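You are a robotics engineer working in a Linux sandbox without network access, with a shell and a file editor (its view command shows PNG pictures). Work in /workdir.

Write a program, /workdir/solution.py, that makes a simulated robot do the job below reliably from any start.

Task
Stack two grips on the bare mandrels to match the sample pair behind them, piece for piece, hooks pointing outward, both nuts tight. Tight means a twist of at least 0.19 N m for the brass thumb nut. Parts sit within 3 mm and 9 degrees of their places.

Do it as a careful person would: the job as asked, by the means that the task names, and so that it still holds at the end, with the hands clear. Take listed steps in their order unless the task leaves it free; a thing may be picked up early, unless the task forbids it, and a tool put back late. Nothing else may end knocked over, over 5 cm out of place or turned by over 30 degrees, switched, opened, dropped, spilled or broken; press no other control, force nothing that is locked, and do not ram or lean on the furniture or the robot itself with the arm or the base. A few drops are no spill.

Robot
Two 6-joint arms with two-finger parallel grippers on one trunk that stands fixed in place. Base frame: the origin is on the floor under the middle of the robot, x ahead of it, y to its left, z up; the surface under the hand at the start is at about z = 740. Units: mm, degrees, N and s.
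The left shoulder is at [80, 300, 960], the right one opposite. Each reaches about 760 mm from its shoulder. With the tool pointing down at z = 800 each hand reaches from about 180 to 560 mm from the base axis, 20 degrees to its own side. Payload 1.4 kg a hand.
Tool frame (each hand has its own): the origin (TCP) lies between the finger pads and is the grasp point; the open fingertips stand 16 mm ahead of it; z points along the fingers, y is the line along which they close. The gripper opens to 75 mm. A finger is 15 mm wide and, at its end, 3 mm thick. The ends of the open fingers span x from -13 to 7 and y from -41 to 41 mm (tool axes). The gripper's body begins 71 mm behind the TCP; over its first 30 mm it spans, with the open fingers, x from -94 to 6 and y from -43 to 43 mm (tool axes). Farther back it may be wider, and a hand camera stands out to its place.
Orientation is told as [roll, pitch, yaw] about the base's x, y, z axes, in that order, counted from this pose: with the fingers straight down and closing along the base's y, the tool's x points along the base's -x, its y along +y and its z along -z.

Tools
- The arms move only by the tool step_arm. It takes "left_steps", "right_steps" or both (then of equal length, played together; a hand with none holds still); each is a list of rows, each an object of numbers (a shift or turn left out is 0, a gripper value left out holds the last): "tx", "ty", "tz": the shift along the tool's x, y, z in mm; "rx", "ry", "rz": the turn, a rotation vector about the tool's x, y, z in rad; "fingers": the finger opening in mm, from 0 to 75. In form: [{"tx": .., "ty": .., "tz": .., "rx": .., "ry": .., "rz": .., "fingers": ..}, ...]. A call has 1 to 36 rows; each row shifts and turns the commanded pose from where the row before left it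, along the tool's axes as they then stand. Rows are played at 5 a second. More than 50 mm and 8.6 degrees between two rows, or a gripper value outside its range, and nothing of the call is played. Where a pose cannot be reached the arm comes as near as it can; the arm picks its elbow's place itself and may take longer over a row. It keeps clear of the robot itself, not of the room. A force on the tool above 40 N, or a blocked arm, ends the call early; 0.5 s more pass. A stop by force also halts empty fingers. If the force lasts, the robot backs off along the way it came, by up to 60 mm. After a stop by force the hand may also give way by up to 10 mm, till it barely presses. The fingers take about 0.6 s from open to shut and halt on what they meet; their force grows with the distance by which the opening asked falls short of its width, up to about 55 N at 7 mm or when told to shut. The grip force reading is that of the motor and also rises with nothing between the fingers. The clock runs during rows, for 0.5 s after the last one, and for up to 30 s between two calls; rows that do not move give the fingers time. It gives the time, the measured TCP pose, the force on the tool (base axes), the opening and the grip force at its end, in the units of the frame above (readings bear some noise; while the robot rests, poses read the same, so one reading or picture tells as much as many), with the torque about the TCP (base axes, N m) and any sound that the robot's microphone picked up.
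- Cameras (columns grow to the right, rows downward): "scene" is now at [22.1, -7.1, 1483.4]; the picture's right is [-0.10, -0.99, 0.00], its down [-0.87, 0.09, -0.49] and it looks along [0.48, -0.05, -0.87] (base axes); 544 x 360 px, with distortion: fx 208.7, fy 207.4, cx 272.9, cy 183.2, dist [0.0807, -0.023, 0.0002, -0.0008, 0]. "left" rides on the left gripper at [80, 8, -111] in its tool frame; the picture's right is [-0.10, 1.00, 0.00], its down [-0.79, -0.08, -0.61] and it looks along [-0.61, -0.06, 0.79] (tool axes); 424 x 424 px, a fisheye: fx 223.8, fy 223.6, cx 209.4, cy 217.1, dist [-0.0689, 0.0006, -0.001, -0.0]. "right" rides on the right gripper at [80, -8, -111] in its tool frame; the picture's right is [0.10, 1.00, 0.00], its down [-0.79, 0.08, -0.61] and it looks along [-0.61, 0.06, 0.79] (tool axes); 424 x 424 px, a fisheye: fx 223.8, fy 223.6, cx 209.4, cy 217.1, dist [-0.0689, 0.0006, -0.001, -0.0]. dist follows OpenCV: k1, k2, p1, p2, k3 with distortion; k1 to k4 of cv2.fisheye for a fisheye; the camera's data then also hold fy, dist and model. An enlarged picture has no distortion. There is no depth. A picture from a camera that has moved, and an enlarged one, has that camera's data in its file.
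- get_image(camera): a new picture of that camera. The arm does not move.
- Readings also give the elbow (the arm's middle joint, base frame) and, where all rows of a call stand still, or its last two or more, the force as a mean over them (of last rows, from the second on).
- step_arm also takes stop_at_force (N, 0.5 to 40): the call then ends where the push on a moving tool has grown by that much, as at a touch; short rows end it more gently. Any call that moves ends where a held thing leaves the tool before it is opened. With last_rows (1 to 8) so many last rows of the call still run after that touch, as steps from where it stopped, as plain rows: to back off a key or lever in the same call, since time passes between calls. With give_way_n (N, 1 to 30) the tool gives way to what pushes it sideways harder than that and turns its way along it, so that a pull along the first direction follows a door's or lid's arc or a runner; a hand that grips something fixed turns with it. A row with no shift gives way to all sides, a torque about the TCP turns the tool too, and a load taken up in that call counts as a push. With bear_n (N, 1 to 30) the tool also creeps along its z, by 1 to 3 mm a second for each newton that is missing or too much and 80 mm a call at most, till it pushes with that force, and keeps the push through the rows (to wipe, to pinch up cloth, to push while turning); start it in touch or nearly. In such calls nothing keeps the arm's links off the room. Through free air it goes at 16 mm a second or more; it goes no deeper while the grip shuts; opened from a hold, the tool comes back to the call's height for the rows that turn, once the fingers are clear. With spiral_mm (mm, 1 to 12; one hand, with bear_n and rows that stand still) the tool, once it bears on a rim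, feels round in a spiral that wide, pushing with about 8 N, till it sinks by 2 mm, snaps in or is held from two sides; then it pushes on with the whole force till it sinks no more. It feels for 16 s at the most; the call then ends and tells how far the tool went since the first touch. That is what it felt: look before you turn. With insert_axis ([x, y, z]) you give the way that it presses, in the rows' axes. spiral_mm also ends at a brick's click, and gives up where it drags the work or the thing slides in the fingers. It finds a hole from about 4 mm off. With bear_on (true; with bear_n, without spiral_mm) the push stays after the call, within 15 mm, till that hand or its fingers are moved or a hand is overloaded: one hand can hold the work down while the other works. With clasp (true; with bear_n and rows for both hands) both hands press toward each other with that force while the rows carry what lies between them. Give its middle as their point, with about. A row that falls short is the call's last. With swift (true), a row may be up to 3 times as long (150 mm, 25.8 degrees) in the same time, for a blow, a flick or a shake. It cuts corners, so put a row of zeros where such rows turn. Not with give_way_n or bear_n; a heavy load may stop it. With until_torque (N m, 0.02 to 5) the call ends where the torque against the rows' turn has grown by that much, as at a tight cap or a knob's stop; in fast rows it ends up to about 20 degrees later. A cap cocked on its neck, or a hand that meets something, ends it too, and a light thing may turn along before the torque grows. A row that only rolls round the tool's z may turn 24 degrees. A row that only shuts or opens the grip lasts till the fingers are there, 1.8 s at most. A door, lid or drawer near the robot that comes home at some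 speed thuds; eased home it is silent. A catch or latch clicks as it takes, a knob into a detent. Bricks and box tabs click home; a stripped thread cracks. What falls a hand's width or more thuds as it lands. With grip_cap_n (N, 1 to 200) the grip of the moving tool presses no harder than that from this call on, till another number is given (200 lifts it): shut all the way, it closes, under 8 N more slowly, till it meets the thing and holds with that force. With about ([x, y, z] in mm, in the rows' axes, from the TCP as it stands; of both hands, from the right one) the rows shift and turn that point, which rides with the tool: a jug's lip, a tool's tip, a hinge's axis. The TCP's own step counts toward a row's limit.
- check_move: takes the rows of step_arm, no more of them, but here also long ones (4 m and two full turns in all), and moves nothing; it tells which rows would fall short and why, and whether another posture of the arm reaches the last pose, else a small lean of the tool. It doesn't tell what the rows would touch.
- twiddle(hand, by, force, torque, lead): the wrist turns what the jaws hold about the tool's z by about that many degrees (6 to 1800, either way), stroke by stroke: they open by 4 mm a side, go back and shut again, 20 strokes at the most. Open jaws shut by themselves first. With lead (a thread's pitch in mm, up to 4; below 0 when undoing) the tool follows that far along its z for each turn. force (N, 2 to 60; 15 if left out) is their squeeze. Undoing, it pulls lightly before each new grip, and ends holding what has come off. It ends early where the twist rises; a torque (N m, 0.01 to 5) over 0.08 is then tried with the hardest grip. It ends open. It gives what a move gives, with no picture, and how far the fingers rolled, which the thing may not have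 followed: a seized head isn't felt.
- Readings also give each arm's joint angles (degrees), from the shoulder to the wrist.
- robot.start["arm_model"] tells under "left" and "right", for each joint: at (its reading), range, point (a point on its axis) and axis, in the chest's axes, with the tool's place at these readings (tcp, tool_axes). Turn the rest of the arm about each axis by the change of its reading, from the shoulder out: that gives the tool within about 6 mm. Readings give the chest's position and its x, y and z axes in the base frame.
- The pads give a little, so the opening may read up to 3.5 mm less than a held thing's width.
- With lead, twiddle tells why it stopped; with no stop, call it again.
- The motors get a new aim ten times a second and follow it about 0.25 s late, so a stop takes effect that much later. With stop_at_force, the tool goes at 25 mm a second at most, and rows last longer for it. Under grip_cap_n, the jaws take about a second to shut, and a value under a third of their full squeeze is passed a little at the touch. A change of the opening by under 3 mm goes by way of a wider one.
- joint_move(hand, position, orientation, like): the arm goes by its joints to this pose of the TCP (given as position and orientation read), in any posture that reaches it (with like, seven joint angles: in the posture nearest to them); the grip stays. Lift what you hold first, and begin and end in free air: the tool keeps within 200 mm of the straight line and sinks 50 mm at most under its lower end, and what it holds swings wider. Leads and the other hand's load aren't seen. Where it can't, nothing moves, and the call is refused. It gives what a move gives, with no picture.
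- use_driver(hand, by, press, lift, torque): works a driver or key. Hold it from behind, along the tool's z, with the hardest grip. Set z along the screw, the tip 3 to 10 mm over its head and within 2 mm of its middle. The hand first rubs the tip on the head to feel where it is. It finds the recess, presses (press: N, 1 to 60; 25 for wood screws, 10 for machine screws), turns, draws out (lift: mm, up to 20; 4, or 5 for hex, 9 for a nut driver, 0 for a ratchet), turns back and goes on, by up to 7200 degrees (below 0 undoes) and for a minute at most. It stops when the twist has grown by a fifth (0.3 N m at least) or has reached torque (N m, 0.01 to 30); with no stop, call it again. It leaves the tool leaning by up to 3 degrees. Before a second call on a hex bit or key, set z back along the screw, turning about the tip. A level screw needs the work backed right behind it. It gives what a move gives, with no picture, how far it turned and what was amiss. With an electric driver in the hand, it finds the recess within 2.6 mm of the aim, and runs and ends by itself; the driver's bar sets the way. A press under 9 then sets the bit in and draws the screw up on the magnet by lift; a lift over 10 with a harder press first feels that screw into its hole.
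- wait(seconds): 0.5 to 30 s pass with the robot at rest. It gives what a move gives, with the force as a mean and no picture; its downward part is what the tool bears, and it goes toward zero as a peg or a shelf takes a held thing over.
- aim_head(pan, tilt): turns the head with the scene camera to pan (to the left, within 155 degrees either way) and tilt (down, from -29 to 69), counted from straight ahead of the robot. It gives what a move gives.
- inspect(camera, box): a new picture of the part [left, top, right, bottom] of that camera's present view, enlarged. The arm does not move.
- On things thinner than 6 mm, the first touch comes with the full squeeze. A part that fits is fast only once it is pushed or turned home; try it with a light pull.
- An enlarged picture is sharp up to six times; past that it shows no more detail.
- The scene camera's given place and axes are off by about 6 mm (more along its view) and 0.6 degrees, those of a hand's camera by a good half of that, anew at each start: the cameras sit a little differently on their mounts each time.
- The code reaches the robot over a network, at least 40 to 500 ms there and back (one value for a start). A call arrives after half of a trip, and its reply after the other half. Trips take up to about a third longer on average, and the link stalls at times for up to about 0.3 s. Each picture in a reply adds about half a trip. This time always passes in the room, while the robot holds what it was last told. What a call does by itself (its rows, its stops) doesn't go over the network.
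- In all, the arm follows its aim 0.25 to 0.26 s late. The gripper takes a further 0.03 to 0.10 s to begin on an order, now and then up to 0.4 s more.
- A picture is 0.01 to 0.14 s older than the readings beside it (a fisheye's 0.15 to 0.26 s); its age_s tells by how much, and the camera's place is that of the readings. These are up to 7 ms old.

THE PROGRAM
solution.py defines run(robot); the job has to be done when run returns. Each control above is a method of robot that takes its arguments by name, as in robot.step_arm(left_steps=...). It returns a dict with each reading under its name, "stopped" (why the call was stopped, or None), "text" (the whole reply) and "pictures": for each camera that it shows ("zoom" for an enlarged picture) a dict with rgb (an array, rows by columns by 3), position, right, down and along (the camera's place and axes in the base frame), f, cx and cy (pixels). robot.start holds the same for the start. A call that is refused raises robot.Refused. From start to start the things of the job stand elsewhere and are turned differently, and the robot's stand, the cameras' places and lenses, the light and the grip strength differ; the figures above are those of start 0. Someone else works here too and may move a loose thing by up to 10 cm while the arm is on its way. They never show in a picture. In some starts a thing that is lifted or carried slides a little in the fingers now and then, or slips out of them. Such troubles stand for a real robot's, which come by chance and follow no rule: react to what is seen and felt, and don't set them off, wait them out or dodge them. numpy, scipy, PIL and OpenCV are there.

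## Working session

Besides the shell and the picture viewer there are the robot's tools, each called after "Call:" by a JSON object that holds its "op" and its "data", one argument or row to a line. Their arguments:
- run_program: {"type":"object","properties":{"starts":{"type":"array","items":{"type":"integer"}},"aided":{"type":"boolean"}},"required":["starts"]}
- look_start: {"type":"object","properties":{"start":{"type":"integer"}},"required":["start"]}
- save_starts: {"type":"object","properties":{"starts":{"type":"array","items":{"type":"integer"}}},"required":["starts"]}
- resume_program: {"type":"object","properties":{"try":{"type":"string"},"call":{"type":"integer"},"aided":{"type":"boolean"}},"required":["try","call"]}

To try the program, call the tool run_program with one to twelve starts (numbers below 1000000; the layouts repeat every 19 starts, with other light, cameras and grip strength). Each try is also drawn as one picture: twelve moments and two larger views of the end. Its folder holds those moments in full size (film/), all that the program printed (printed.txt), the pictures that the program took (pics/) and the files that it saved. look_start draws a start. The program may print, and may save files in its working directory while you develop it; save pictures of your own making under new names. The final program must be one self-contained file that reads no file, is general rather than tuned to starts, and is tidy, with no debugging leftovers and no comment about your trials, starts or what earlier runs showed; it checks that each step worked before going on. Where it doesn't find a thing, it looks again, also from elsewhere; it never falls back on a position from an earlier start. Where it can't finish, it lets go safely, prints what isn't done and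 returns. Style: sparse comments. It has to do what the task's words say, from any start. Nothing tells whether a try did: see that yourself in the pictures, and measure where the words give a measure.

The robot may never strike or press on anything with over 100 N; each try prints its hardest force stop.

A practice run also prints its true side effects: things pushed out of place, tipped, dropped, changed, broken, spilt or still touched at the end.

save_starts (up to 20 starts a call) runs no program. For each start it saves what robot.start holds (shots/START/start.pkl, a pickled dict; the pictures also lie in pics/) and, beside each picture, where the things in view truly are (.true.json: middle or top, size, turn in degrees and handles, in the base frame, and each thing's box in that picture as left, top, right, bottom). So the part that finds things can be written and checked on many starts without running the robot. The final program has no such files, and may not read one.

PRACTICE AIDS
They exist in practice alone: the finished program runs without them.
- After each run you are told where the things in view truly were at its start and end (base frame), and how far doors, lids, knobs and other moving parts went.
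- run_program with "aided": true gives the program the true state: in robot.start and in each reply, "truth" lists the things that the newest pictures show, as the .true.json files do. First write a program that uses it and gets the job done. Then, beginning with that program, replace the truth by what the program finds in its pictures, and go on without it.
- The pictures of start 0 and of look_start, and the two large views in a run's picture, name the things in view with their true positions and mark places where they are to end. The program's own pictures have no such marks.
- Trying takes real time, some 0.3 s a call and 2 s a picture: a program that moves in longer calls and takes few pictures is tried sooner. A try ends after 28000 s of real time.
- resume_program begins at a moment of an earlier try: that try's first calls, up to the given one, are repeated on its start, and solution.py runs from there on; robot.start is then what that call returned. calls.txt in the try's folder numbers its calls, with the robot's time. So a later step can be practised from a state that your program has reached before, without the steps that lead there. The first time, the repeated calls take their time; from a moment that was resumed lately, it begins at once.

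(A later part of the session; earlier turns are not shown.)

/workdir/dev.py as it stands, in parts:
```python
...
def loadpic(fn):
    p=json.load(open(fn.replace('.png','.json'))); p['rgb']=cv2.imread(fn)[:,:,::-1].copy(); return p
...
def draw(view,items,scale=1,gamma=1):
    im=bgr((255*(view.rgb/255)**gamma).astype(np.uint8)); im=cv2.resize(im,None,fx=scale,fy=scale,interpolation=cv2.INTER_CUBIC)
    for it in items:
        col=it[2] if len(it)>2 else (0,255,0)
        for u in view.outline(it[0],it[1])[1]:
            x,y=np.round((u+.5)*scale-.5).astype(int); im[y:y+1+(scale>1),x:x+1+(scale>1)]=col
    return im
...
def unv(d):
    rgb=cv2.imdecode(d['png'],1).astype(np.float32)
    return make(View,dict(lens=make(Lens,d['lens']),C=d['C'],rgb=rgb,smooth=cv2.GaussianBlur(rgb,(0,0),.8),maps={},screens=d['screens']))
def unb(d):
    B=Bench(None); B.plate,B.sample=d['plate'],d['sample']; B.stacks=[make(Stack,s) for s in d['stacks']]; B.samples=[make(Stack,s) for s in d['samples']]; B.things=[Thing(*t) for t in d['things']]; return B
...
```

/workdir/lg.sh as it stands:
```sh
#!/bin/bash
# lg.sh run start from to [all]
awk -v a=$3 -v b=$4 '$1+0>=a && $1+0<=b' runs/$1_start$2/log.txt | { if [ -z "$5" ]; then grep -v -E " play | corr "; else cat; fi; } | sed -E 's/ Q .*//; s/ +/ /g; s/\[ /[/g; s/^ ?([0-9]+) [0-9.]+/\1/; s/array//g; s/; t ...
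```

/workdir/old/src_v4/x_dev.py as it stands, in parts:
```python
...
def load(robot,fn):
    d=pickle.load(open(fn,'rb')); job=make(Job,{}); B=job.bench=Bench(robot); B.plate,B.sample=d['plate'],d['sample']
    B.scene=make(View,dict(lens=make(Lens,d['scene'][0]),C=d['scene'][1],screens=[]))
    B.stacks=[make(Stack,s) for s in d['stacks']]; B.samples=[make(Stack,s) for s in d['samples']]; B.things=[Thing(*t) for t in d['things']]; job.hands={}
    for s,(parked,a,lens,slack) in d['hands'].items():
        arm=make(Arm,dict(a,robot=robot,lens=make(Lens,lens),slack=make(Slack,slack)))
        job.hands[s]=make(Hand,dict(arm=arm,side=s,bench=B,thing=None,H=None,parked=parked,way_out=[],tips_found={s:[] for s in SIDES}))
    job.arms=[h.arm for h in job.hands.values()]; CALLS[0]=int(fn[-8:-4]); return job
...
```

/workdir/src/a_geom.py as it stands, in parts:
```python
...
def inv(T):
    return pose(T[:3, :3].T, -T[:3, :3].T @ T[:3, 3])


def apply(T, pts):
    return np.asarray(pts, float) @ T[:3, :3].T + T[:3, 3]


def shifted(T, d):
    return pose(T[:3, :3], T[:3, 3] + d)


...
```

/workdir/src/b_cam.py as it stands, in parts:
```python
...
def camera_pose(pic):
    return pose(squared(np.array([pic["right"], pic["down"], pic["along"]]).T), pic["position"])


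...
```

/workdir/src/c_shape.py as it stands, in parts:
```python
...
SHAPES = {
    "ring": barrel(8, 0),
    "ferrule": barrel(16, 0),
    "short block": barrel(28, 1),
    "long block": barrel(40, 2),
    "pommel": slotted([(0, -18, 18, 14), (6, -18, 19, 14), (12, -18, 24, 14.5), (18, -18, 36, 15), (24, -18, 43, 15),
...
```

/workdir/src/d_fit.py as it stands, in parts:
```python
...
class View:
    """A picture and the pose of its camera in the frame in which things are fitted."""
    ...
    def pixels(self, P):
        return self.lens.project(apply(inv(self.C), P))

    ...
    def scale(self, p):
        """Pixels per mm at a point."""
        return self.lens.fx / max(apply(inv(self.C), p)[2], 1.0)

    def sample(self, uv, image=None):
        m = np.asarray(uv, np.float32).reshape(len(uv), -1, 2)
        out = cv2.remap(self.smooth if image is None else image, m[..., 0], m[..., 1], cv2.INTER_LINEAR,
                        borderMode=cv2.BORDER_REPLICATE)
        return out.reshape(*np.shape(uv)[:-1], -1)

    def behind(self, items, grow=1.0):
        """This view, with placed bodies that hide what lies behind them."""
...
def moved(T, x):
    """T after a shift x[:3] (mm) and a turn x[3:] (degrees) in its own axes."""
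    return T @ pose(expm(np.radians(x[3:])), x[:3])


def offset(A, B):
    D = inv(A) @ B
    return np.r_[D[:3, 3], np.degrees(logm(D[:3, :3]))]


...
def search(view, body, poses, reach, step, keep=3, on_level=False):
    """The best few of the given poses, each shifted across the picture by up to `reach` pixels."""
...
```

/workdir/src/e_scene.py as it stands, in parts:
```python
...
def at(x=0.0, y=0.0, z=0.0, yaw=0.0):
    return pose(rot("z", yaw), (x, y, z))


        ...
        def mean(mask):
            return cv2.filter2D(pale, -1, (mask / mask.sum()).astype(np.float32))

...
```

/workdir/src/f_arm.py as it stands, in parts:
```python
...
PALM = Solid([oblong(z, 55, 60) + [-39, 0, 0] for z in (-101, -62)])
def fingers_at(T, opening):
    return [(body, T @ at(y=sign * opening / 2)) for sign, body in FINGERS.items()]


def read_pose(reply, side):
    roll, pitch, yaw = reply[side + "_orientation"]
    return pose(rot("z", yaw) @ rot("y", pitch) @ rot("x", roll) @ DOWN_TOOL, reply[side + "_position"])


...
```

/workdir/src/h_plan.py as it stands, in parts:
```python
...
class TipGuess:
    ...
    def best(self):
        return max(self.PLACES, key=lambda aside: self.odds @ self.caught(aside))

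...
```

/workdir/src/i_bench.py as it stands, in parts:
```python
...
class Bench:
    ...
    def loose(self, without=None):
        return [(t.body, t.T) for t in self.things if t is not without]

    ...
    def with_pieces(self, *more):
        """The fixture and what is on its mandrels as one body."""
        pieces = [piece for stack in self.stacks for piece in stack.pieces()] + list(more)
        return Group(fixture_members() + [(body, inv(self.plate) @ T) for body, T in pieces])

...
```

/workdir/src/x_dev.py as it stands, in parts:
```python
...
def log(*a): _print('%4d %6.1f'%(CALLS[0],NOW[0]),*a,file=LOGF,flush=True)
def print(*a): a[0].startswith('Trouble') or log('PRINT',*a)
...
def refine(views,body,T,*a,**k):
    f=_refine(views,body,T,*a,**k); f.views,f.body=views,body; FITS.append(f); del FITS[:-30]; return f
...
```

```bash
cd /workdir && export OMP_NUM_THREADS=1 && cat > k56.py <<'E'
from dev import *
import time
d='runs/033_start60/'
B=unb(pickle.load(open(d+'k0702_step.pkl','rb'))['bench'])
wp=loadpic(d+'pics/901_right.png')
st=pickle.load(open(sorted(glob.glob('shots/*/start.pkl'))[0],'rb'))
gm=inv(read_pose(st,'right'))@camera_pose(st['pictures']['right'])
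out=[]
for c,dn in ((720,207),(723,210),(731,213)):
    h=pickle.load(open(d+'k%04d_held.pkl'%c,'rb')); z=unv(h['view']); z.shade=0
    im=cv2.imread(d+'d%04d.jpg'%dn); m=((im[...,1].astype(int)-np.maximum(im[...,0],im[...,2]))>25).astype(np.uint8)
    im=cv2.inpaint(im,cv2.dilate(m,np.ones((2,2),np.uint8)),2,cv2.INPAINT_TELEA)
    wp['rgb']=255*(im[:,:,::-1]/255)**(1/.7)
    C=h['T']@gm; C[:3,3]=z.C[:3,3]
    w=View(wp,C); w.screens=[]
    # align wide to zoom by image matching
    ys,xs=np.mgrid[10:z.lens.h-10:4,10:z.lens.w-10:4]; P=z.C[:3,3]+100*np.stack([(xs-z.lens.cx)/z.lens.fx,(ys-z.lens.cy)/z.lens.fy,np.ones(xs.shape)],-1).reshape(-1,3)@z.C[:3,:3].T
    a=cv2.GaussianBlur(z.rgb,(0,0),2)[ys,xs].reshape(-1,3)
    def res(x):
        w.C=moved(C,np.r_[0,0,0,x]); return (w.sample(w.pixels(P))-a).ravel()
    x=optimize.least_squares(res,np.zeros(3),diff_step=None,x_scale=1,method='trf',jac='3-point',loss='soft_l1',f_scale=10).x
    x=optimize.minimize(lambda x:np.abs(res(x)).mean(),x,method='Nelder-Mead',options=dict(initial_simplex=x+np.vstack([np.zeros(3),np.eye(3)]))).x
    res(x); print('align',x)
    ring=[(SHAPES['ring'],h['T']@h['H'])]
    w=w.behind(fingers_at(h['T'],h['width'])+[(PALM,h['T'])])
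    views=[v.behind(B.loose()+ring,2) for v in (w,z)]
    body=B.with_pieces(); S=(4,4,4,1,1,1)
    def two(T,S=S):
        T=refine(views[:1],body,T,S,(4,3,2,1.5,1)).T
        return refine(views,body,T,(4,4,4,1,1,1),(4,3,2,1.5,1,1))
    t=time.time(); f=two(B.plate); print(c,'base %.2f %.0f'%(f.score,f.merit),offset(B.plate,f.T),'%.1fs'%(time.time()-t)); best=f
    for dd in 7*np.vstack([np.eye(3),-np.eye(3)]):
        f=two(shifted(B.plate,dd)); print('  ',dd,'%.2f %.0f'%(f.score,f.merit),offset(B.plate,f.T)); best=max(best,f,key=lambda f:f.merit)
    for v in views:
      for X in search(v,body,[B.plate],12*v.scale(apply(B.plate,[0,60,120])),2,2):
        f=two(X); print('  search','%.2f %.0f'%(f.score,f.merit),offset(B.plate,f.T)); best=max(best,f,key=lambda f:f.merit)
    for X in search(views[0], body, [B.plate @ at(yaw=a) for a in (-6, -3, 0, 3, 6)], 36, 2, 4):
        f=refine(views[:1], body, X, (15, 15, 15, 4, 4, 4), (6, 5, 4, 3, 2, 1)); f=refine(views,body,f.T,S,(4,3,2,1.5,1,1));  print('  wide','%.2f %.0f'%(f.score,f.merit),offset(B.plate,f.T)); best=max(best,f,key=lambda f:f.merit)
    out+=[draw(v,[(body,best.T)]) for v in views]
cv2.imwrite('v/m.png',np.vstack([np.hstack(out[0::2]),np.hstack(out[1::2])]))
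E
python3 k56.py
```

```text
align [-0.37  0.28  0.08]
720 base 0.40 96 [ 0.73  4.27 -3.38  1.16  0.19 -0.64] 1.9s
   [7. 0. 0.] 0.38 82 [ 3.21  4.22 -3.6   0.66  0.36  1.97]
   [0. 7. 0.] 0.53 185 [ 2.2   6.13  2.04  0.54 -0.21 -0.12]
   [0. 0. 7.] 0.53 185 [ 2.19  6.13  2.03  0.54 -0.21 -0.12]
   [-7. -0. -0.] 0.23 -14 [-5.23 -1.79  1.86 -0.45  0.25 -0.88]
   [-0. -7. -0.] 0.29 25 [ 0.67 -0.6  -3.77  1.6   0.24 -0.71]
   [-0. -0. -7.] 0.32 42 [  1.09   6.25 -12.8    0.68  -0.32  -0.5 ]
  search 0.53 185 [ 2.2   6.13  2.04  0.54 -0.21 -0.12]
  search 0.39 90 [ 0.77  3.94 -3.29  0.58  0.3  -0.49]
  search 0.40 99 [ 1.2   4.18 -3.18  1.5   0.28 -0.09]
  wide 0.53 185 [ 2.21  6.13  2.04  0.54 -0.21 -0.12]
  wide 0.45 136 [ 0.15  6.75  1.5   0.73 -0.3  -2.21]
  wide 0.46 141 [ 3.77  6.1   2.17  0.81 -0.03  1.66]
  wide 0.43 117 [6.21 6.48 1.94 0.87 0.03 4.26]
align [-0.18  0.36  0.37]
723 base 0.37 71 [-0.43  0.67 -1.26  0.16  0.38 -0.09] 1.8s
   [7. 0. 0.] 0.20 -33 [ 0.77  2.94 -2.38  0.43  2.37 -0.04]
   [0. 7. 0.] 0.51 142 [ 0.3   4.93  3.26  0.26  0.11 -0.14]
   [0. 0. 7.] 0.51 142 [ 0.26  4.89  3.28  0.25  0.13 -0.14]
   [-7. -0. -0.] 0.19 -35 [-8.48 -0.6   0.77 -0.65  0.98 -1.04]
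   [-0. -7. -0.] 0.29 27 [-0.16 -2.87 -5.37  0.41  0.13 -0.57]
   [-0. -0. -7.] 0.29 29 [-0.16 -1.9  -6.73 -0.78  0.29  0.01]
  search 0.51 143 [ 0.3   4.92  3.26  0.26  0.12 -0.14]
  search 0.31 31 [ 0.8   7.79  8.83  0.74 -0.07  0.02]
  search 0.37 74 [-0.37  1.25 -1.81  0.02  0.36  0.02]
  search 0.51 143 [ 0.29  4.92  3.26  0.26  0.12 -0.14]
  wide 0.51 143 [ 0.29  4.92  3.26  0.26  0.12 -0.14]
  wide 0.33 40 [ 0.41  7.74  8.86  0.09 -0.29 -0.63]
  wide 0.41 83 [2.77 5.69 2.73 0.82 0.26 2.48]
  wide 0.40 92 [-1.66  6.38  2.18  0.84 -0.24 -2.6 ]
align [-0.25  0.34  0.41]
731 base 0.36 73 [-1.35  4.74 -4.28  1.15  0.39  0.1 ] 1.9s
   [7. 0. 0.] 0.19 -38 [ 7.91  1.99 -0.68  0.55 -0.57  0.74]
   [0. 7. 0.] 0.53 169 [-0.52  4.21  3.63  0.22  0.06 -0.07]
   [0. 0. 7.] 0.53 170 [-0.54  4.14  3.68  0.2   0.07 -0.07]
   [-7. -0. -0.] 0.19 -42 [-5.34  0.32 -1.   -0.18 -0.89 -0.05]
   [-0. -7. -0.] 0.27 12 [ 0.71 -4.42 -4.29  0.44 -0.34  0.07]
   [-0. -0. -7.] 0.26 8 [-1.23 -2.23 -6.51 -0.6   0.32  0.01]
  search 0.53 170 [-0.55  4.14  3.68  0.2   0.07 -0.07]
  search 0.35 50 [-0.82  5.47 10.12 -0.4  -0.12 -0.3 ]
  search 0.36 70 [-1.33  4.59 -4.51  0.42  0.38  0.14]
  search 0.53 170 [-0.55  4.14  3.68  0.2   0.07 -0.07]
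  wide 0.53 169 [-0.55  4.14  3.68  0.2   0.07 -0.07]
  wide 0.42 92 [-1.81  3.27  3.69 -2.01  0.06 -0.82]
  wide 0.44 102 [2.11 4.53 3.26 0.24 0.27 2.86]
  wide 0.45 126 [-1.87  5.96  2.23  1.06 -0.13 -1.62]
```

```bash
cd /workdir && grep -n -B22 "not between" runs/033_start63/log.txt | head -30 | sed -E 's/ Q .*//' | cut -c1-200; echo; grep -h -B30 "not between" runs/03[0-3]_start*/log.txt | grep -E "PICK|not between|THREAD|SCREW|PUT" | cut -c1-130 | tail -60
```

```text
226- 154  288.3       play r 7 T [ 504.3 -111.1  839.3] lag [-0.3 -0.7  2.4] [-0.2 -0.1 -0.1] F [4.3 1.9 1.8] Mz 0.01 w 29.3
227- 154  288.3    sunk True [ -1.7  -1.  -83.5]
228- 154  288.3    let go [ 504.1 -101.4  816.5]
229- 155  289.7       play r 2 T [ 504.3 -109.9  839.2] lag [-0.3  0.5  2.3] [-0.  -0.2  0.1] F [-0.9 -0.8  0. ] Mz 0.02 w 47.0
230- 156  294.0       play r 17 T [ 505.4 -110.1  945.7] lag [ 0.3  0.4 -1.1] [0.2 0.  0.2] F [-2.1 -0.9 -1. ] Mz -0.01 w 47.0
231- 157  294.0    piece ('pale', 'short block') gain 34 0.51 d0060
232- 157  294.0    threaded True
233- 157  294.0 STEP real 361 [0, 5]
234- 157  294.0 PICK right red ring [ 737.9 -276.7] 46  (330, 48, 3.0, 0) 10 way (array([-12.8,  -3.6,  12. ]), array([-36.9, -10.3,  34.5]))
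235- 158  302.7       play r 23 T [ 696.  -286.5  797.4] lag [1.9 2.4 4.4] [ 0.1 -0.3  0.7] F [-0.5  0.6  1.4] Mz 0.03 w 52.1
236- 159  302.7    see red ring True 0.60  tilt 0 off [-5.4 -2.   3.2 -0.2 -0.1  1.3] -> [-4.4 -0.5  1.2] d0061
237- 160  304.5       play r 2 T [ 691.3 -292.7  790.4] lag [-0.6  1.3 -4.6] [ 0.3  0.7 -0.2] F [ 9.2  0.2 -1.9] Mz -0.02 w 52.1
238- 160  304.5       corr [-0.4  0.7 -2.6]
239- 161  305.9       play r 3 T [ 716.3 -284.9  770.7] lag [1.6 0.6 3.4] [ 0.3 -0.7  0.7] F [-8.3  0.3  1.6] Mz 0.04 w 52.1
240- 161  305.9       corr [0.7 1.2 0.1]
241- 162  305.9    see red ring True 0.59  tilt 0 off [ 1.1  3.4  1.8 -0.3  0.1  0.3] -> [1.4 3.7 0.3] d0062
242- 163  307.6       play r 1 T [ 713.4 -284.5  767.7] lag [-1.3 -2.  -5.9] [0.2 0.4 0.1] F [13.8 -0.3 -4. ] Mz -0.06 w 52.1
243- 163  307.6       corr [-0.4 -1.9 -2.9]
244- 164  309.4       play r 5 T [ 727.  -277.2  759.4] lag [ 1.4 -0.7  4.2] [ 0.3 -0.6  0.2] F [-5.3 -0.2  0.5] Mz 0.02 w 52.1
245- 164  309.4       corr [0.4 1.6 0.9]
246- 165  312.8       play r 1 T [ 727.1 -276.4  758.9] lag [1.5 0.1 3.7] [ 0.2 -0.6  0.1] F [-0.7  0.3 -0.3] Mz -0.02 w 0.5
247- 166  315.1       play r 7 T [ 689.2 -288.3  787.8] lag [-0.8  1.6 -5.2] [-0.   0.6 -0.1] F [ 5.3  0.4 -0.4] Mz -0.02 w 0.5
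248: 166  315.1 TROUBLE the red ring is not between the fingers

 461 1086.3 TROUBLE the nut is not between the fingers
    raise Trouble("the nut is not between the fingers")
<run_path>.Trouble: the nut is not between the fingers
 911 2328.9 PICK right pale short block [485.9 -92.7] -0 TUMBLE ((0, 0, -1), 180, -40, 0) 10 way (array([ 0.,  0., 12.]), array([ 
 921 2350.5 TROUBLE the pale short block is not between the fingers
 126  318.4 PICK right steel ferrule [279.1   4.2] 90  (0, 30, 4.5, 0) 10 way (array([ 0.,  0., 12.]), array([ 0. ,  0. , 39.4]))
 137  335.7 THREAD steel ferrule right
 140  343.7 TROUBLE the steel ferrule is not between the fingers
 114  291.2 PICK left black ring [462.  187.7] 97  (180, 44, 3.0, 0) 10 way (array([ 0.,  0., 12.]), array([-1.7, 13.4, 34. ]))
 116  330.9 PICK left black ring [459.5 186.9] 98  (240, 35, 3.0, 0) 10 way (array([-7.8,  3.2, 12. ]), array([-21.5,   8.8,  33.2
 126  350.6 TROUBLE the black ring is not between the fingers
 336  872.5 PICK right steel ferrule [347.3  19.5] 60  (0, 40, 4.5, 0) 10 way (array([ 0.,  0., 12.]), array([ 0. ,  0. , 40.1]))
 345  887.9 THREAD steel ferrule right
 348  895.2 TROUBLE the steel ferrule is not between the fingers
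 676 1517.9 PUT white ring
 682 1532.2 PICK left white ring [352.2 -74.5] 150  (180, 30, 3.0, 0) 10 way (array([ 0.,  0., 12.]), array([ 0. ,  0. , 32.9]))
 691 1545.6 THREAD white ring left
 694 1555.2 TROUBLE the white ring is not between the fingers
 765 1718.0 PICK left dark pommel [348.6  49.8] 120  (180, 30, 7.0, 0) 10 way (array([ 0.,  0., 12.]), array([ 0. ,  0. , 52.9]))
 775 1733.8 THREAD dark pommel left
 778 1742.1 TROUBLE the dark pommel is not between the fingers
 842 1608.5 TROUBLE the nut is not between the fingers
 878 1690.2 TROUBLE the nut is not between the fingers
 157  294.0 PICK right red ring [ 737.9 -276.7] 46  (330, 48, 3.0, 0) 10 way (array([-12.8,  -3.6,  12. ]), array([-36.9, -10.3,  
 166  315.1 TROUBLE the red ring is not between the fingers
```

```bash
cd /workdir && grep -n "DRAG" runs/033_start6[23]/log.txt | cut -c1-140; a=$(grep -m1 DRAG runs/033_start62/log.txt | awk '{print $1}'); W=170 ./lg.sh 033 62 $a $((a+48)) all | grep -v " corr "
```

```text
runs/033_start62/log.txt:1293: 810 1489.0 DRAG right brass nut [ 785.  -353.6  760.4] [ 715.  -353.6  760.4]
runs/033_start62/log.txt:1306: 819 1513.3 DRAG right brass nut [ 747.5 -354.7  771.6] [ 677.5 -354.7  771.6]
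runs/033_start62/log.txt:1326: 836 1546.6 DRAG right brass nut [ 783.1 -355.9  760.4] [ 713.1 -355.9  760.4]
runs/033_start62/log.txt:1345: 848 1606.9 DRAG right brass nut [ 738.1 -358.7  771.1] [ 677.4 -393.7  771.1]
runs/033_start62/log.txt:1365: 865 1638.8 DRAG right brass nut [ 766.3 -357.1  763. ] [ 705.7 -322.1  763. ]
runs/033_start62/log.txt:1385: 883 1703.1 DRAG right brass nut [ 765.3 -356.   763. ] [ 695.3 -356.   763. ]
runs/033_start63/log.txt:539: 347  685.4 DRAG left black ring [738.3 206.7 760.4] [668.3 206.7 760.4]
runs/033_start63/log.txt:1778:1170 4045.4 DRAG right red ring [ 806.4 -240.8  757. ] [ 736.4 -240.8  757. ]
runs/033_start63/log.txt:1795:1181 4073.2 DRAG right red ring [ 750.4 -253.2  768.9] [ 680.4 -253.2  768.9]
runs/033_start63/log.txt:1815:1198 4106.8 DRAG right red ring [ 794.  -253.5  757. ] [ 733.3 -288.5  757. ]
runs/033_start63/log.txt:1944:1280 4310.1 DRAG right brass nut [ 765.4 -330.4  763.8] [ 695.4 -330.4  763.8]
810 play l 31 T [6.5 618.8 979.9] lag [2. 3.7 -0. ] [0.1 -0.5 -0.3] F [1.1 -0.5 0.6] Mz -0.01 w 45.0
810 DRAG right brass nut [785. -353.6 760.4] [715. -353.6 760.4]
812 play r 34 T [764.6 -354. 784.2] lag [0.7 -1.9 2.5] [0. 0. -0.2] F [-5. 0.8 4. ] Mz -0.05 w 0.0
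813 see brass nut True 0.60 tilt 0 off [-1.1 1.6 5. 0.2 -0.4 0. ] -> [-2.3 1. -0. ] d0240
814 play r 4 T [782.8 -354.5 768.8] lag [0.7 -3.9 4.1] [-0.1 -0.3 -0.4] F [-7.6 -0.3 2.9] Mz 0.02 w 0.0
815 play r 6 T [787.1 -352.7 762.3] lag [5. -2.1 15.6] [-0.2 -1.7 -0.2] F [-4.7 -0.5 3.4] Mz -0.01 w 0.0
816 play r 14 T [717.1 -349. 752.1] lag [5.2 1.1 4.9] [-0.5 -1.4 -0.1] F [8.4 -0.5 -4.8] Mz 0.06 w 0.0
817 play r 6 T [690.1 -348.9 775.4] lag [-1.5 2.1 -6.2] [-0.3 0.4 0.1] F [6.5 -1.2 -5.2] Mz 0.04 w 0.0
817 STEP real 1384 [8, 8]
817 PICK right brass nut [726. -352.4] -1 (0, 44, 3.5, 0) 10 way (([-11.6, 0.1, 12. ]), ([-36.2, 0.3, 37.5]))
818 play r 21 T [682.6 -351.4 799.6] lag [-0.7 0.7 2.6] [0.3 -0.2 0.4] F [-1.6 1.1 -0.2] Mz 0.03 w 44.1
819 see brass nut True 0.48 ANY (0.38) tilt 19 off [34.4 -1.9 7. 11.7 17. 68.6] -> [34.3 -1.8 68.6] d0241
819 STEP real 1391 [8, 8]
819 DRAG right brass nut [747.5 -354.7 771.6] [677.5 -354.7 771.6]
820 play r 8 T [726.1 -350.2 796.6] lag [-0.3 2.9 3.8] [0.1 0. 0.3] F [-2.2 0.2 0.3] Mz 0.05 w 0.5
821 see brass nut True 0.43 tilt 17 off [5.9 -1.3 5.5 -2.3 -0.8 -0.1] -> [6.5 -2.6 -0.1] d0242
822 play r 6 T [751.7 -349.4 777.5] lag [0.6 -0.6 4.1] [-0.1 -0.6 0.4] F [-5. -0.2 1.4] Mz 0.06 w 0.0
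823 play r 6 T [751.6 -349.4 758.7] lag [0.6 -0.6 3.3] [-0.1 -0.3 0.4] F [2.3 0. 1. ] Mz 0.02 w 0.0
824 play r 14 T [684.7 -346.8 757. ] lag [3.8 1.5 1.3] [-0.1 -0.9 0.1] F [2.8 0.7 -1.4] Mz -0.06 w 0.0
825 play r 7 T [660. -348.6 789. ] lag [-1.2 -0.6 -3.3] [0.1 0.5 -0.4] F [7.4 -0.5 -2.8] Mz -0.11 w 0.0
825 STEP real 1410 [8, 8]
825 PICK right brass nut [695.3 -349.5] 70 TUMBLE ((0, 0, -1), 180, 40, 0) 10 way (([0., 0., 12.]), ([0. , 0. , 43.4]))
826 play r 10 T [691.3 -351.9 806.3] lag [0. -2.5 3.5] [-0.1 -0.4 -0.3] F [-4.7 -0.3 0.6] Mz -0.01 w 44.3
827 see brass nut False 0.17 tilt 17 off [4.7 -24.2 17.1 -0.1 -1.4 -0.5] -> [0. 0. 0.] d0243
827 TROUBLE the brass nut is not where it was
828 play r 2 T [691.4 -351.4 806.5] lag [0.1 -2. 3.7] [-0. -0.4 -0.2] F [-2.1 -0.2 0.2] Mz 0.02 w 44.3
828 let go None
829 play r 2 T [691.5 -350.2 806.5] lag [0.2 -0.8 3.7] [-0. -0.4 -0.3] F [-3. 0. -0.4] Mz -0.03 w 62.5
830 play r 29 T [5.9 -616.4 978.9] lag [1.5 -1.2 -1.1] [-0.2 -0.2 0.2] F [-0.1 1.4 -0.5] Mz -0.02 w 62.5
836 SURVEY 1 missing [] [('brass nut', 796, -353, 51)] TRUTH [('dark hooked pommel', 495, 72, 859, 0)]
836 take up True 8 []
836 STEP real 1601 [8, 8]
836 DRAG right brass nut [783.1 -355.9 760.4] [713.1 -355.9 760.4]
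838 play r 32 T [761. -358.7 784.1] lag [-1. -4.4 2.5] [-0.2 -0. -0.2] F [3.9 -0.6 -3.2] Mz -0.10 w 0.0
839 see brass nut True 0.69 tilt 0 off [-5.3 4.7 4.3 -0.1 -0.1 0. ] -> [-6. 4.5 -0.1] d0244
840 play r 4 T [777.1 -348.3 767.5] lag [-0.2 -0.8 2.8] [0. -0.3 0.1] F [-5.4 0.5 1.3] Mz 0.02 w 0.0
841 play r 1 T [777.5 -352.6 767.7] lag [0.8 1.2 3.8] [0. -0.7 0.3] F [7.3 0.2 -2.8] Mz -0.05 w 0.0
842 play r 6 T [781.5 -352.6 760.8] lag [4.8 1.2 14.9] [-0.1 -1.8 0.2] F [-0.6 1. 2. ] Mz 0.00 w 0.0
843 play r 14 T [708.8 -352.6 749.5] lag [2.1 0.6 3.3] [0.1 -0.9 -0.4] F [2.1 1.3 -0.1] Mz -0.09 w 0.0
844 play r 6 T [685.6 -348.1 776. ] lag [-0.4 1.6 -5.7] [0.1 0.6 -0.4] F [5.3 0.4 -3.7] Mz -0.03 w 0.0
844 STEP real 1623 [8, 8]
844 PICK right brass nut [720.2 -348.8] -0 (345, 44, 3.5, 0) 10 way (([-11.2, 3.1, 12. ]), ([-34.9, 9.7, 37.5]))
845 play r 18 T [679.2 -338.5 798.9] lag [0.2 -1.2 1.9] [0.3 -0.6 -0. ] F [0.3 -0.5 0.7] Mz -0.03 w 43.9
846 see brass nut True 0.45 ANY (0.38) tilt 21 off [28.3 0.4 6.5 17.2 16.4 101.8] -> [28.2 0.5 101.8] d0245
846 STEP real 1629 [8, 8]
846 PICK right brass nut [748.4 -348.5] 102 TUMBLE ((0, 0, -1), 180, 50, 0) 10 way (([-14.3, -1.1, 12. ]), ([-54.1, -4.4, 45.6]))
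847 play r 6 T [688.5 -352.1 798.7] lag [-1. 1.2 -5.1] [-0.1 0.5 -0.2] F [5.9 0.9 -3.1] Mz -0.09 w 43.9
848 see brass nut True 0.45 tilt 18 off [-9.4 -0. 1.7 -2.7 2.3 1.2] -> [-9.4 -0.6 1.2] d0246
848 STEP real 1635 [8, 8]
848 DRAG right brass nut [738.1 -358.7 771.1] [677.4 -393.7 771.1]
849 play r 9 T [717.2 -353. 794.7] lag [0.3 4. 2.5] [-0.2 -0.1 0.8] F [-2.4 0.1 2.4] Mz 0.12 w 0.0
850 see brass nut True 0.48 tilt 18 off [5.2 -4.6 2.1 -0.8 -3.8 -2.2] -> [5.2 -4.8 -2.2] d0247
851 play r 5 T [742.9 -351.3 780.2] lag [1.8 0.3 4.6] [-0. -0.4 0.3] F [-4.4 1.2 1.3] Mz 0.01 w 0.0
852 play r 6 T [741.7 -352. 761.6] lag [0.7 -0.4 4. ] [0.1 -0.1 0.3] F [-2.8 0.4 1.4] Mz 0.06 w 0.0
853 play r 15 T [682.4 -384.5 757. ] lag [2.2 1.5 -0.9] [0.2 -0.2 0. ] F [3.6 -1.2 -1.1] Mz -0.03 w 0.0
854 play r 7 T [658.2 -384. 786.7] lag [-1.7 1.6 -5.6] [0. 0.3 -0.1] F [7.5 -1.1 -2.1] Mz -0.03 w 0.0
854 STEP real 1650 [8, 8]
854 PICK right brass nut [694. -386.3] 101 TUMBLE ((0, 0, -1), 180, 40, 0) 10 way (([0., 0., 12.]), ([-19.7, 0.7, 43.5]))
855 play r 10 T [671.3 -388.3 806. ] lag [1. -2.9 3.1] [0.1 -0.5 -0.3] F [1.6 -0.5 -0.5] Mz -0.04 w 44.6
856 see brass nut False 0.20 tilt 23 off [6.5 -16.8 13.2 6. 8. 4. ] -> [0. 0. 0.] d0248
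856 TROUBLE the brass nut is not where it was
857 play r 2 T [671.3 -388.5 805.8] lag [1. -3.1 2.9] [0.1 -0.5 -0.4] F [-1.1 0.4 0.4] Mz -0.02 w 44.6
857 let go None
858 play r 2 T [670.8 -388.6 805.6] lag [0.5 -3.2 2.7] [0. -0.4 -0.2] F [-3.6 0.1 0.7] Mz -0.01 w 62.9
```

```bash
cd /workdir && python3 - <<'E'
import glob,re
for f in sorted(glob.glob('runs/0[23]*_start*/log.txt')):
    L=open(f).read().splitlines()
    for i,l in enumerate(L):
        if ' DRAG ' in l:
            name=re.search(r'DRAG \w+ (.*?) \[',l).group(1)
            sees=[m for m in L[i+1:i+60] if 'see '+name in m][:2]
            plays=[m for m in L[i+1:i+14] if ' play ' in m and re.search(r'play \w (6|14|15) ',m)]
            print(f[5:-8],re.sub(r' +',' ',l[12:]),'|',[re.sub(r' +',' ',re.search(r'lag (\[.*?\])',m).group(1)) for m in plays[:2]],'|',[re.sub(r' +',' ',re.search(r'((True|False) \S+).*tilt (\d+).*-> (\[.*\])',m).expand(r'\1 t\3 \4')) for m in sees])
E
```

```text
Traceback (most recent call last):
  File "<stdin>", line 9, in <module>
AttributeError: 'NoneType' object has no attribute 'expand'
```

```bash
cd /workdir && python3 - <<'E'
import glob,re
for f in sorted(glob.glob('runs/0[23]*_start*/log.txt')):
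    L=open(f).read().splitlines()
    for i,l in enumerate(L):
        if ' DRAG ' in l:
          try:
            name=re.search(r'DRAG \w+ (.*?) \[',l).group(1)
            sees=[m for m in L[i+1:i+60] if 'see '+name in m][:2]
            plays=[m for m in L[i+1:i+14] if ' play ' in m and re.search(r'play \w (6|14|15) ',m)]
            print(f[5:-8],re.sub(r' +',' ',l[12:]),'|',[re.sub(r' +',' ',re.search(r'lag (\[.*?\])',m).group(1)) for m in plays[:2]],'|',[re.sub(r' +',' ',re.search(r'((True|False) \S+).*tilt (\d+).*-> (\[.*\])',m).expand(r'\1 t\3 \4')) for m in sees])
          except Exception as e: print(f[5:-8],l[12:90],[m[12:130] for m in sees])
E
```

```text
021_start5 DRAG right brass nut [ 784.6 -348.   760.4] [ 714.6 -348.   760.4] ['   see brass nut True 0.61 off [-7.3  3.1  2.7 -0.2  0.1  0. ] -> [-6.4  2.6  0. ] d0055', '   see brass nut False 0.36 off [28.4  3.  10.3 -0.2  1.   0. ] -> [0. 0. 0.] d0056']
021_start5 DRAG right brass nut [ 782.3 -347.9  760.4] [ 712.3 -347.9  760.4] ['   see brass nut True 0.63 off [-6.8  4.   1.3 -0.2  0.2  0. ] -> [-5.9  3.4  0. ] d0057', '   see brass nut False 0.30 off [30.1  9.9  9.8 -0.1  0.2  0. ] -> [0. 0. 0.] d0058']
021_start5 DRAG right brass nut [ 774.5 -350.   763. ] [ 704.5 -350.   763. ] ['   see brass nut True 0.67 off [-5.9  8.   0.1 -0.2  0.1 -0. ] -> [-5.5  6.4  0. ] d0059', '   see brass nut True 0.69 off [ 8.3  3.1  0.5 -0.3  0.2  0. ] -> [ 7.2  2.7 -0. ] d0060']
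027_start30 DRAG left brass ring [548.3  52.9 763.1] [583.3 113.5 763.1] ['   see brass ring True 0.52 off [-3.3  1.5 -1.6  0.4 -0.4 -0.9] -> [-3.2  1.3 -0.9] d0233', '   see brass ring True 0.66 off [-15.2   2.5  -2.5  -0.3  -0.7   3.3] -> [-15.3   2.5   3.3] d0234']
029_start32 DRAG right brass ring [ 761.9 -184.5  759.6] [ 691.9 -184.5  759.6] ['   see brass ring True 0.68 off [-5.1 -2.9  3.   0.2 -0.   2.9] -> [-3.6 -1.6  2.8] d0215', '   see brass ring True 0.67 off [-10.4  -7.6   0.6   0.7  -0.1   2.9] -> [-10.3  -7.6   2.9] d0216']
029_start33 DRAG left dark long block [510.  128.  795.1] [475.  188.6 795.1] ['   see dark long block False 0.08 off [-8.9  6.5  1.3 -0.  -0.1  1.1] -> [0. 0. 0.] d0160']
029_start33 DRAG left dark long block [509.7 127.7 795.1] [474.7 188.3 795.1] ['   see dark long block False 0.00 off [-6.4 26.5 -3.7  0.  -0.  12. ] -> [0. 0. 0.] d0161']
029_start43 DRAG right brass nut [ 766.2 -313.1  763. ] [ 696.2 -313.1  763. ] ['   see brass nut True 0.70 off [  4.4 -11.4   3.7  -0.    0.1   0. ] -> [  4.  -10.8  -0. ] d0226', '   see brass nut True 0.70 off [ 9.1 -0.8  1.7 -0.1  0.1  0. ] -> [ 7.5 -1.  -0. ] d0227']
032_start50 DRAG left pale short block [458. 101.4 804.3] [388. 101.4 804.3] | [] | ['False 0.19 t77 [0. 0. 0.]']
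032_start50 DRAG right brass ring [ 736. -265.2 760.4] [ 666. -265.2 760.4] | ['[ 2.9 -0.2 9. ]', '[ 9.5 -0.5 10.1]'] | ['True 0.73 t0 [-2.6 -3.2 2. ]', 'True 0.67 t1 [ 3.1 -11.8 1. ]']
032_start50 DRAG right pale short block [ 409. -765.6 784.8] [ 409. -695.6 784.8] | ['[-1.5 -0.2 3.9]', '[-1.9 1.1 -4.7]'] | ['True 0.27 t91 [-2.2 0.8 0.1]', 'False 0.08 t89 [0. 0. 0.]']
032_start50 DRAG right pale short block [ 428.4 -690.3 785.9] [ 393.4 -629.6 785.9] | [] | ['False 0.08 t89 [0. 0. 0.]']
032_start51 DRAG right brass ring [ 765.1 -177.6 759.6] [ 695.1 -177.6 759.6] | ['[ 3.6 1.4 12.6]', '[ 8.1 -0.6 11.4]'] | ['True 0.68 t0 [-3. 0.9 5.2]', 'True 0.68 t1 [-10.5 -6.9 3.1]']
032_start52 DRAG right brass nut [ 724.1 -241.5 763.8] [ 654.1 -241.5 763.8] | ['[ 4.4 0.9 14.2]', '[10.6 -2. 14.9]'] | ['True 0.62 t0 [ 0.7 -9.1 0. ]', 'True 0.61 t0 [ 8.3 -3.2 -0. ]']
032_start53 DRAG right black ring [437.3 50.3 779.2] [376.6 15.3 779.2] | ['[-1.5 0.4 8.1]', '[-2.4 -2.1 -6.1]'] | ['True 0.53 t38 [-2. 2. 0.7]', 'True 0.60 t46 [ 11.4 23.8 -105.2]']
032_start53 DRAG left pale short block [ 210.7 -252.3 787.8] [ 245.7 -191.7 787.8] | ['[ 5.1 -7.1 14.5]', '[ 1.5 -1.5 -3.9]'] | ['True 0.52 t96 [ 0.5 -1.9 -5.4]', 'False 0.18 t96 [0. 0. 0.]']
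033_start57 DRAG right pale short block [ 505.5 -107.7 787.6] [ 444.9 -142.7 787.6] | [] | ['False 0.25 t88 [0. 0. 0.]']
033_start57 DRAG right pale short block [ 483.2 -108.5 787.6] [ 422.6 -143.5 787.6] | ['[0.8 0.4 3.7]', '[-0.8 -0.1 -2.1]'] | ['True 0.37 t96 [-30.9 16.5 89.3]', 'False 0.12 t96 [0. 0. 0.]']
033_start57 DRAG left brass ferrule [696.2 29.1 804.5] [635.5 64.1 804.5] | ['[1.7 1. 6.4]', '[16.6 -4.3 28.3]'] | ['True 0.33 t24 [-26.6 6.5 136. ]', 'False 0.07 t24 [0. 0. 0.]']
033_start57 DRAG right pale short block [ 467.4 -103.4 787.4] [ 432.4 -164. 787.4] | ['[0.4 0. 2.6]', '[-2.4 0.2 -2.6]'] | ['True 0.31 t79 [ 32. 5.5 -15.9]', 'False 0.09 t77 [0. 0. 0.]']
033_start57 DRAG left brass ferrule [693.6 28.3 805.6] [632.9 -6.7 805.6] | ['[-0.4 1.9 3.3]'] | ['False 0.15 t99 [0. 0. 0.]']
033_start62 DRAG right brass nut [ 785. -353.6 760.4] [ 715. -353.6 760.4] | ['[ 5. -2.1 15.6]', '[5.2 1.1 4.9]'] | ['True 0.60 t0 [-2.3 1. -0. ]', 'True 0.48 t19 [34.3 -1.8 68.6]']
033_start62 DRAG right brass nut [ 747.5 -354.7 771.6] [ 677.5 -354.7 771.6] | ['[ 0.6 -0.6 4.1]', '[ 0.6 -0.6 3.3]'] | ['True 0.43 t17 [ 6.5 -2.6 -0.1]', 'False 0.17 t17 [0. 0. 0.]']
033_start62 DRAG right brass nut [ 783.1 -355.9 760.4] [ 713.1 -355.9 760.4] | ['[ 4.8 1.2 14.9]', '[2.1 0.6 3.3]'] | ['True 0.69 t0 [-6. 4.5 -0.1]', 'True 0.45 t21 [ 28.2 0.5 101.8]']
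033_start62 DRAG right brass nut [ 738.1 -358.7 771.1] [ 677.4 -393.7 771.1] | ['[ 0.7 -0.4 4. ]', '[ 2.2 1.5 -0.9]'] | ['True 0.48 t18 [ 5.2 -4.8 -2.2]', 'False 0.20 t23 [0. 0. 0.]']
033_start62 DRAG right brass nut [ 766.3 -357.1 763. ] [ 705.7 -322.1 763. ] | ['[ 6.2 -1.9 15.6]', '[ 5.3 -3.3 4.6]'] | ['True 0.68 t0 [-5.3 3.9 -0. ]', 'False 0.13 t0 [0. 0. 0.]']
033_start62 DRAG right brass nut [ 765.3 -356. 763. ] [ 695.3 -356. 763. ] | ['[ 5.7 -1.2 14.1]', '[ 7.7 0.2 14.9]'] | ['True 0.69 t0 [-5.6 3.7 -0. ]', 'True 0.67 t0 [ 6.7 2.7 -0. ]']
033_start63 DRAG left black ring [738.3 206.7 760.4] [668.3 206.7 760.4] | ['[ 5.1 -2.4 12.9]', '[10.7 0.1 13.1]'] | ['True 0.69 t1 [0.4 2.8 0.2]', 'True 0.73 t1 [12.5 -8.1 5.3]']
033_start63 DRAG right red ring [ 806.4 -240.8 757. ] [ 736.4 -240.8 757. ] | ['[ 5. 0.2 15. ]', '[ 5.5 -0.4 8.6]'] | ['True 0.60 t1 [ 10.8 -12.8 0.5]', 'True 0.56 t16 [ 7.4 0. -74.7]']
033_start63 DRAG right red ring [ 750.4 -253.2 768.9] [ 680.4 -253.2 768.9] | ['[ 1. -1.1 5.1]', '[ 3.9 -1.3 1.7]'] | ['True 0.57 t16 [-7.1 0.7 -0.3]', 'False 0.15 t11 [0. 0. 0.]']
033_start63 DRAG right red ring [ 794. -253.5 757. ] [ 733.3 -288.5 757. ] | ['[ 6. -0.6 15.5]', '[ 8.7 2.6 15.7]'] | ['True 0.62 t0 [-4. 0.5 -0.1]', 'True 0.59 t0 [13.2 9.9 -0.5]']
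033_start63 DRAG right brass nut [ 765.4 -330.4 763.8] [ 695.4 -330.4 763.8] | ['[0.6 2.3 3.8]', '[ 4.6 0.4 14.4]'] | ['True 0.62 t0 [-7.6 -4. 0. ]', 'True 0.65 t0 [11.2 0.4 -0. ]']
```

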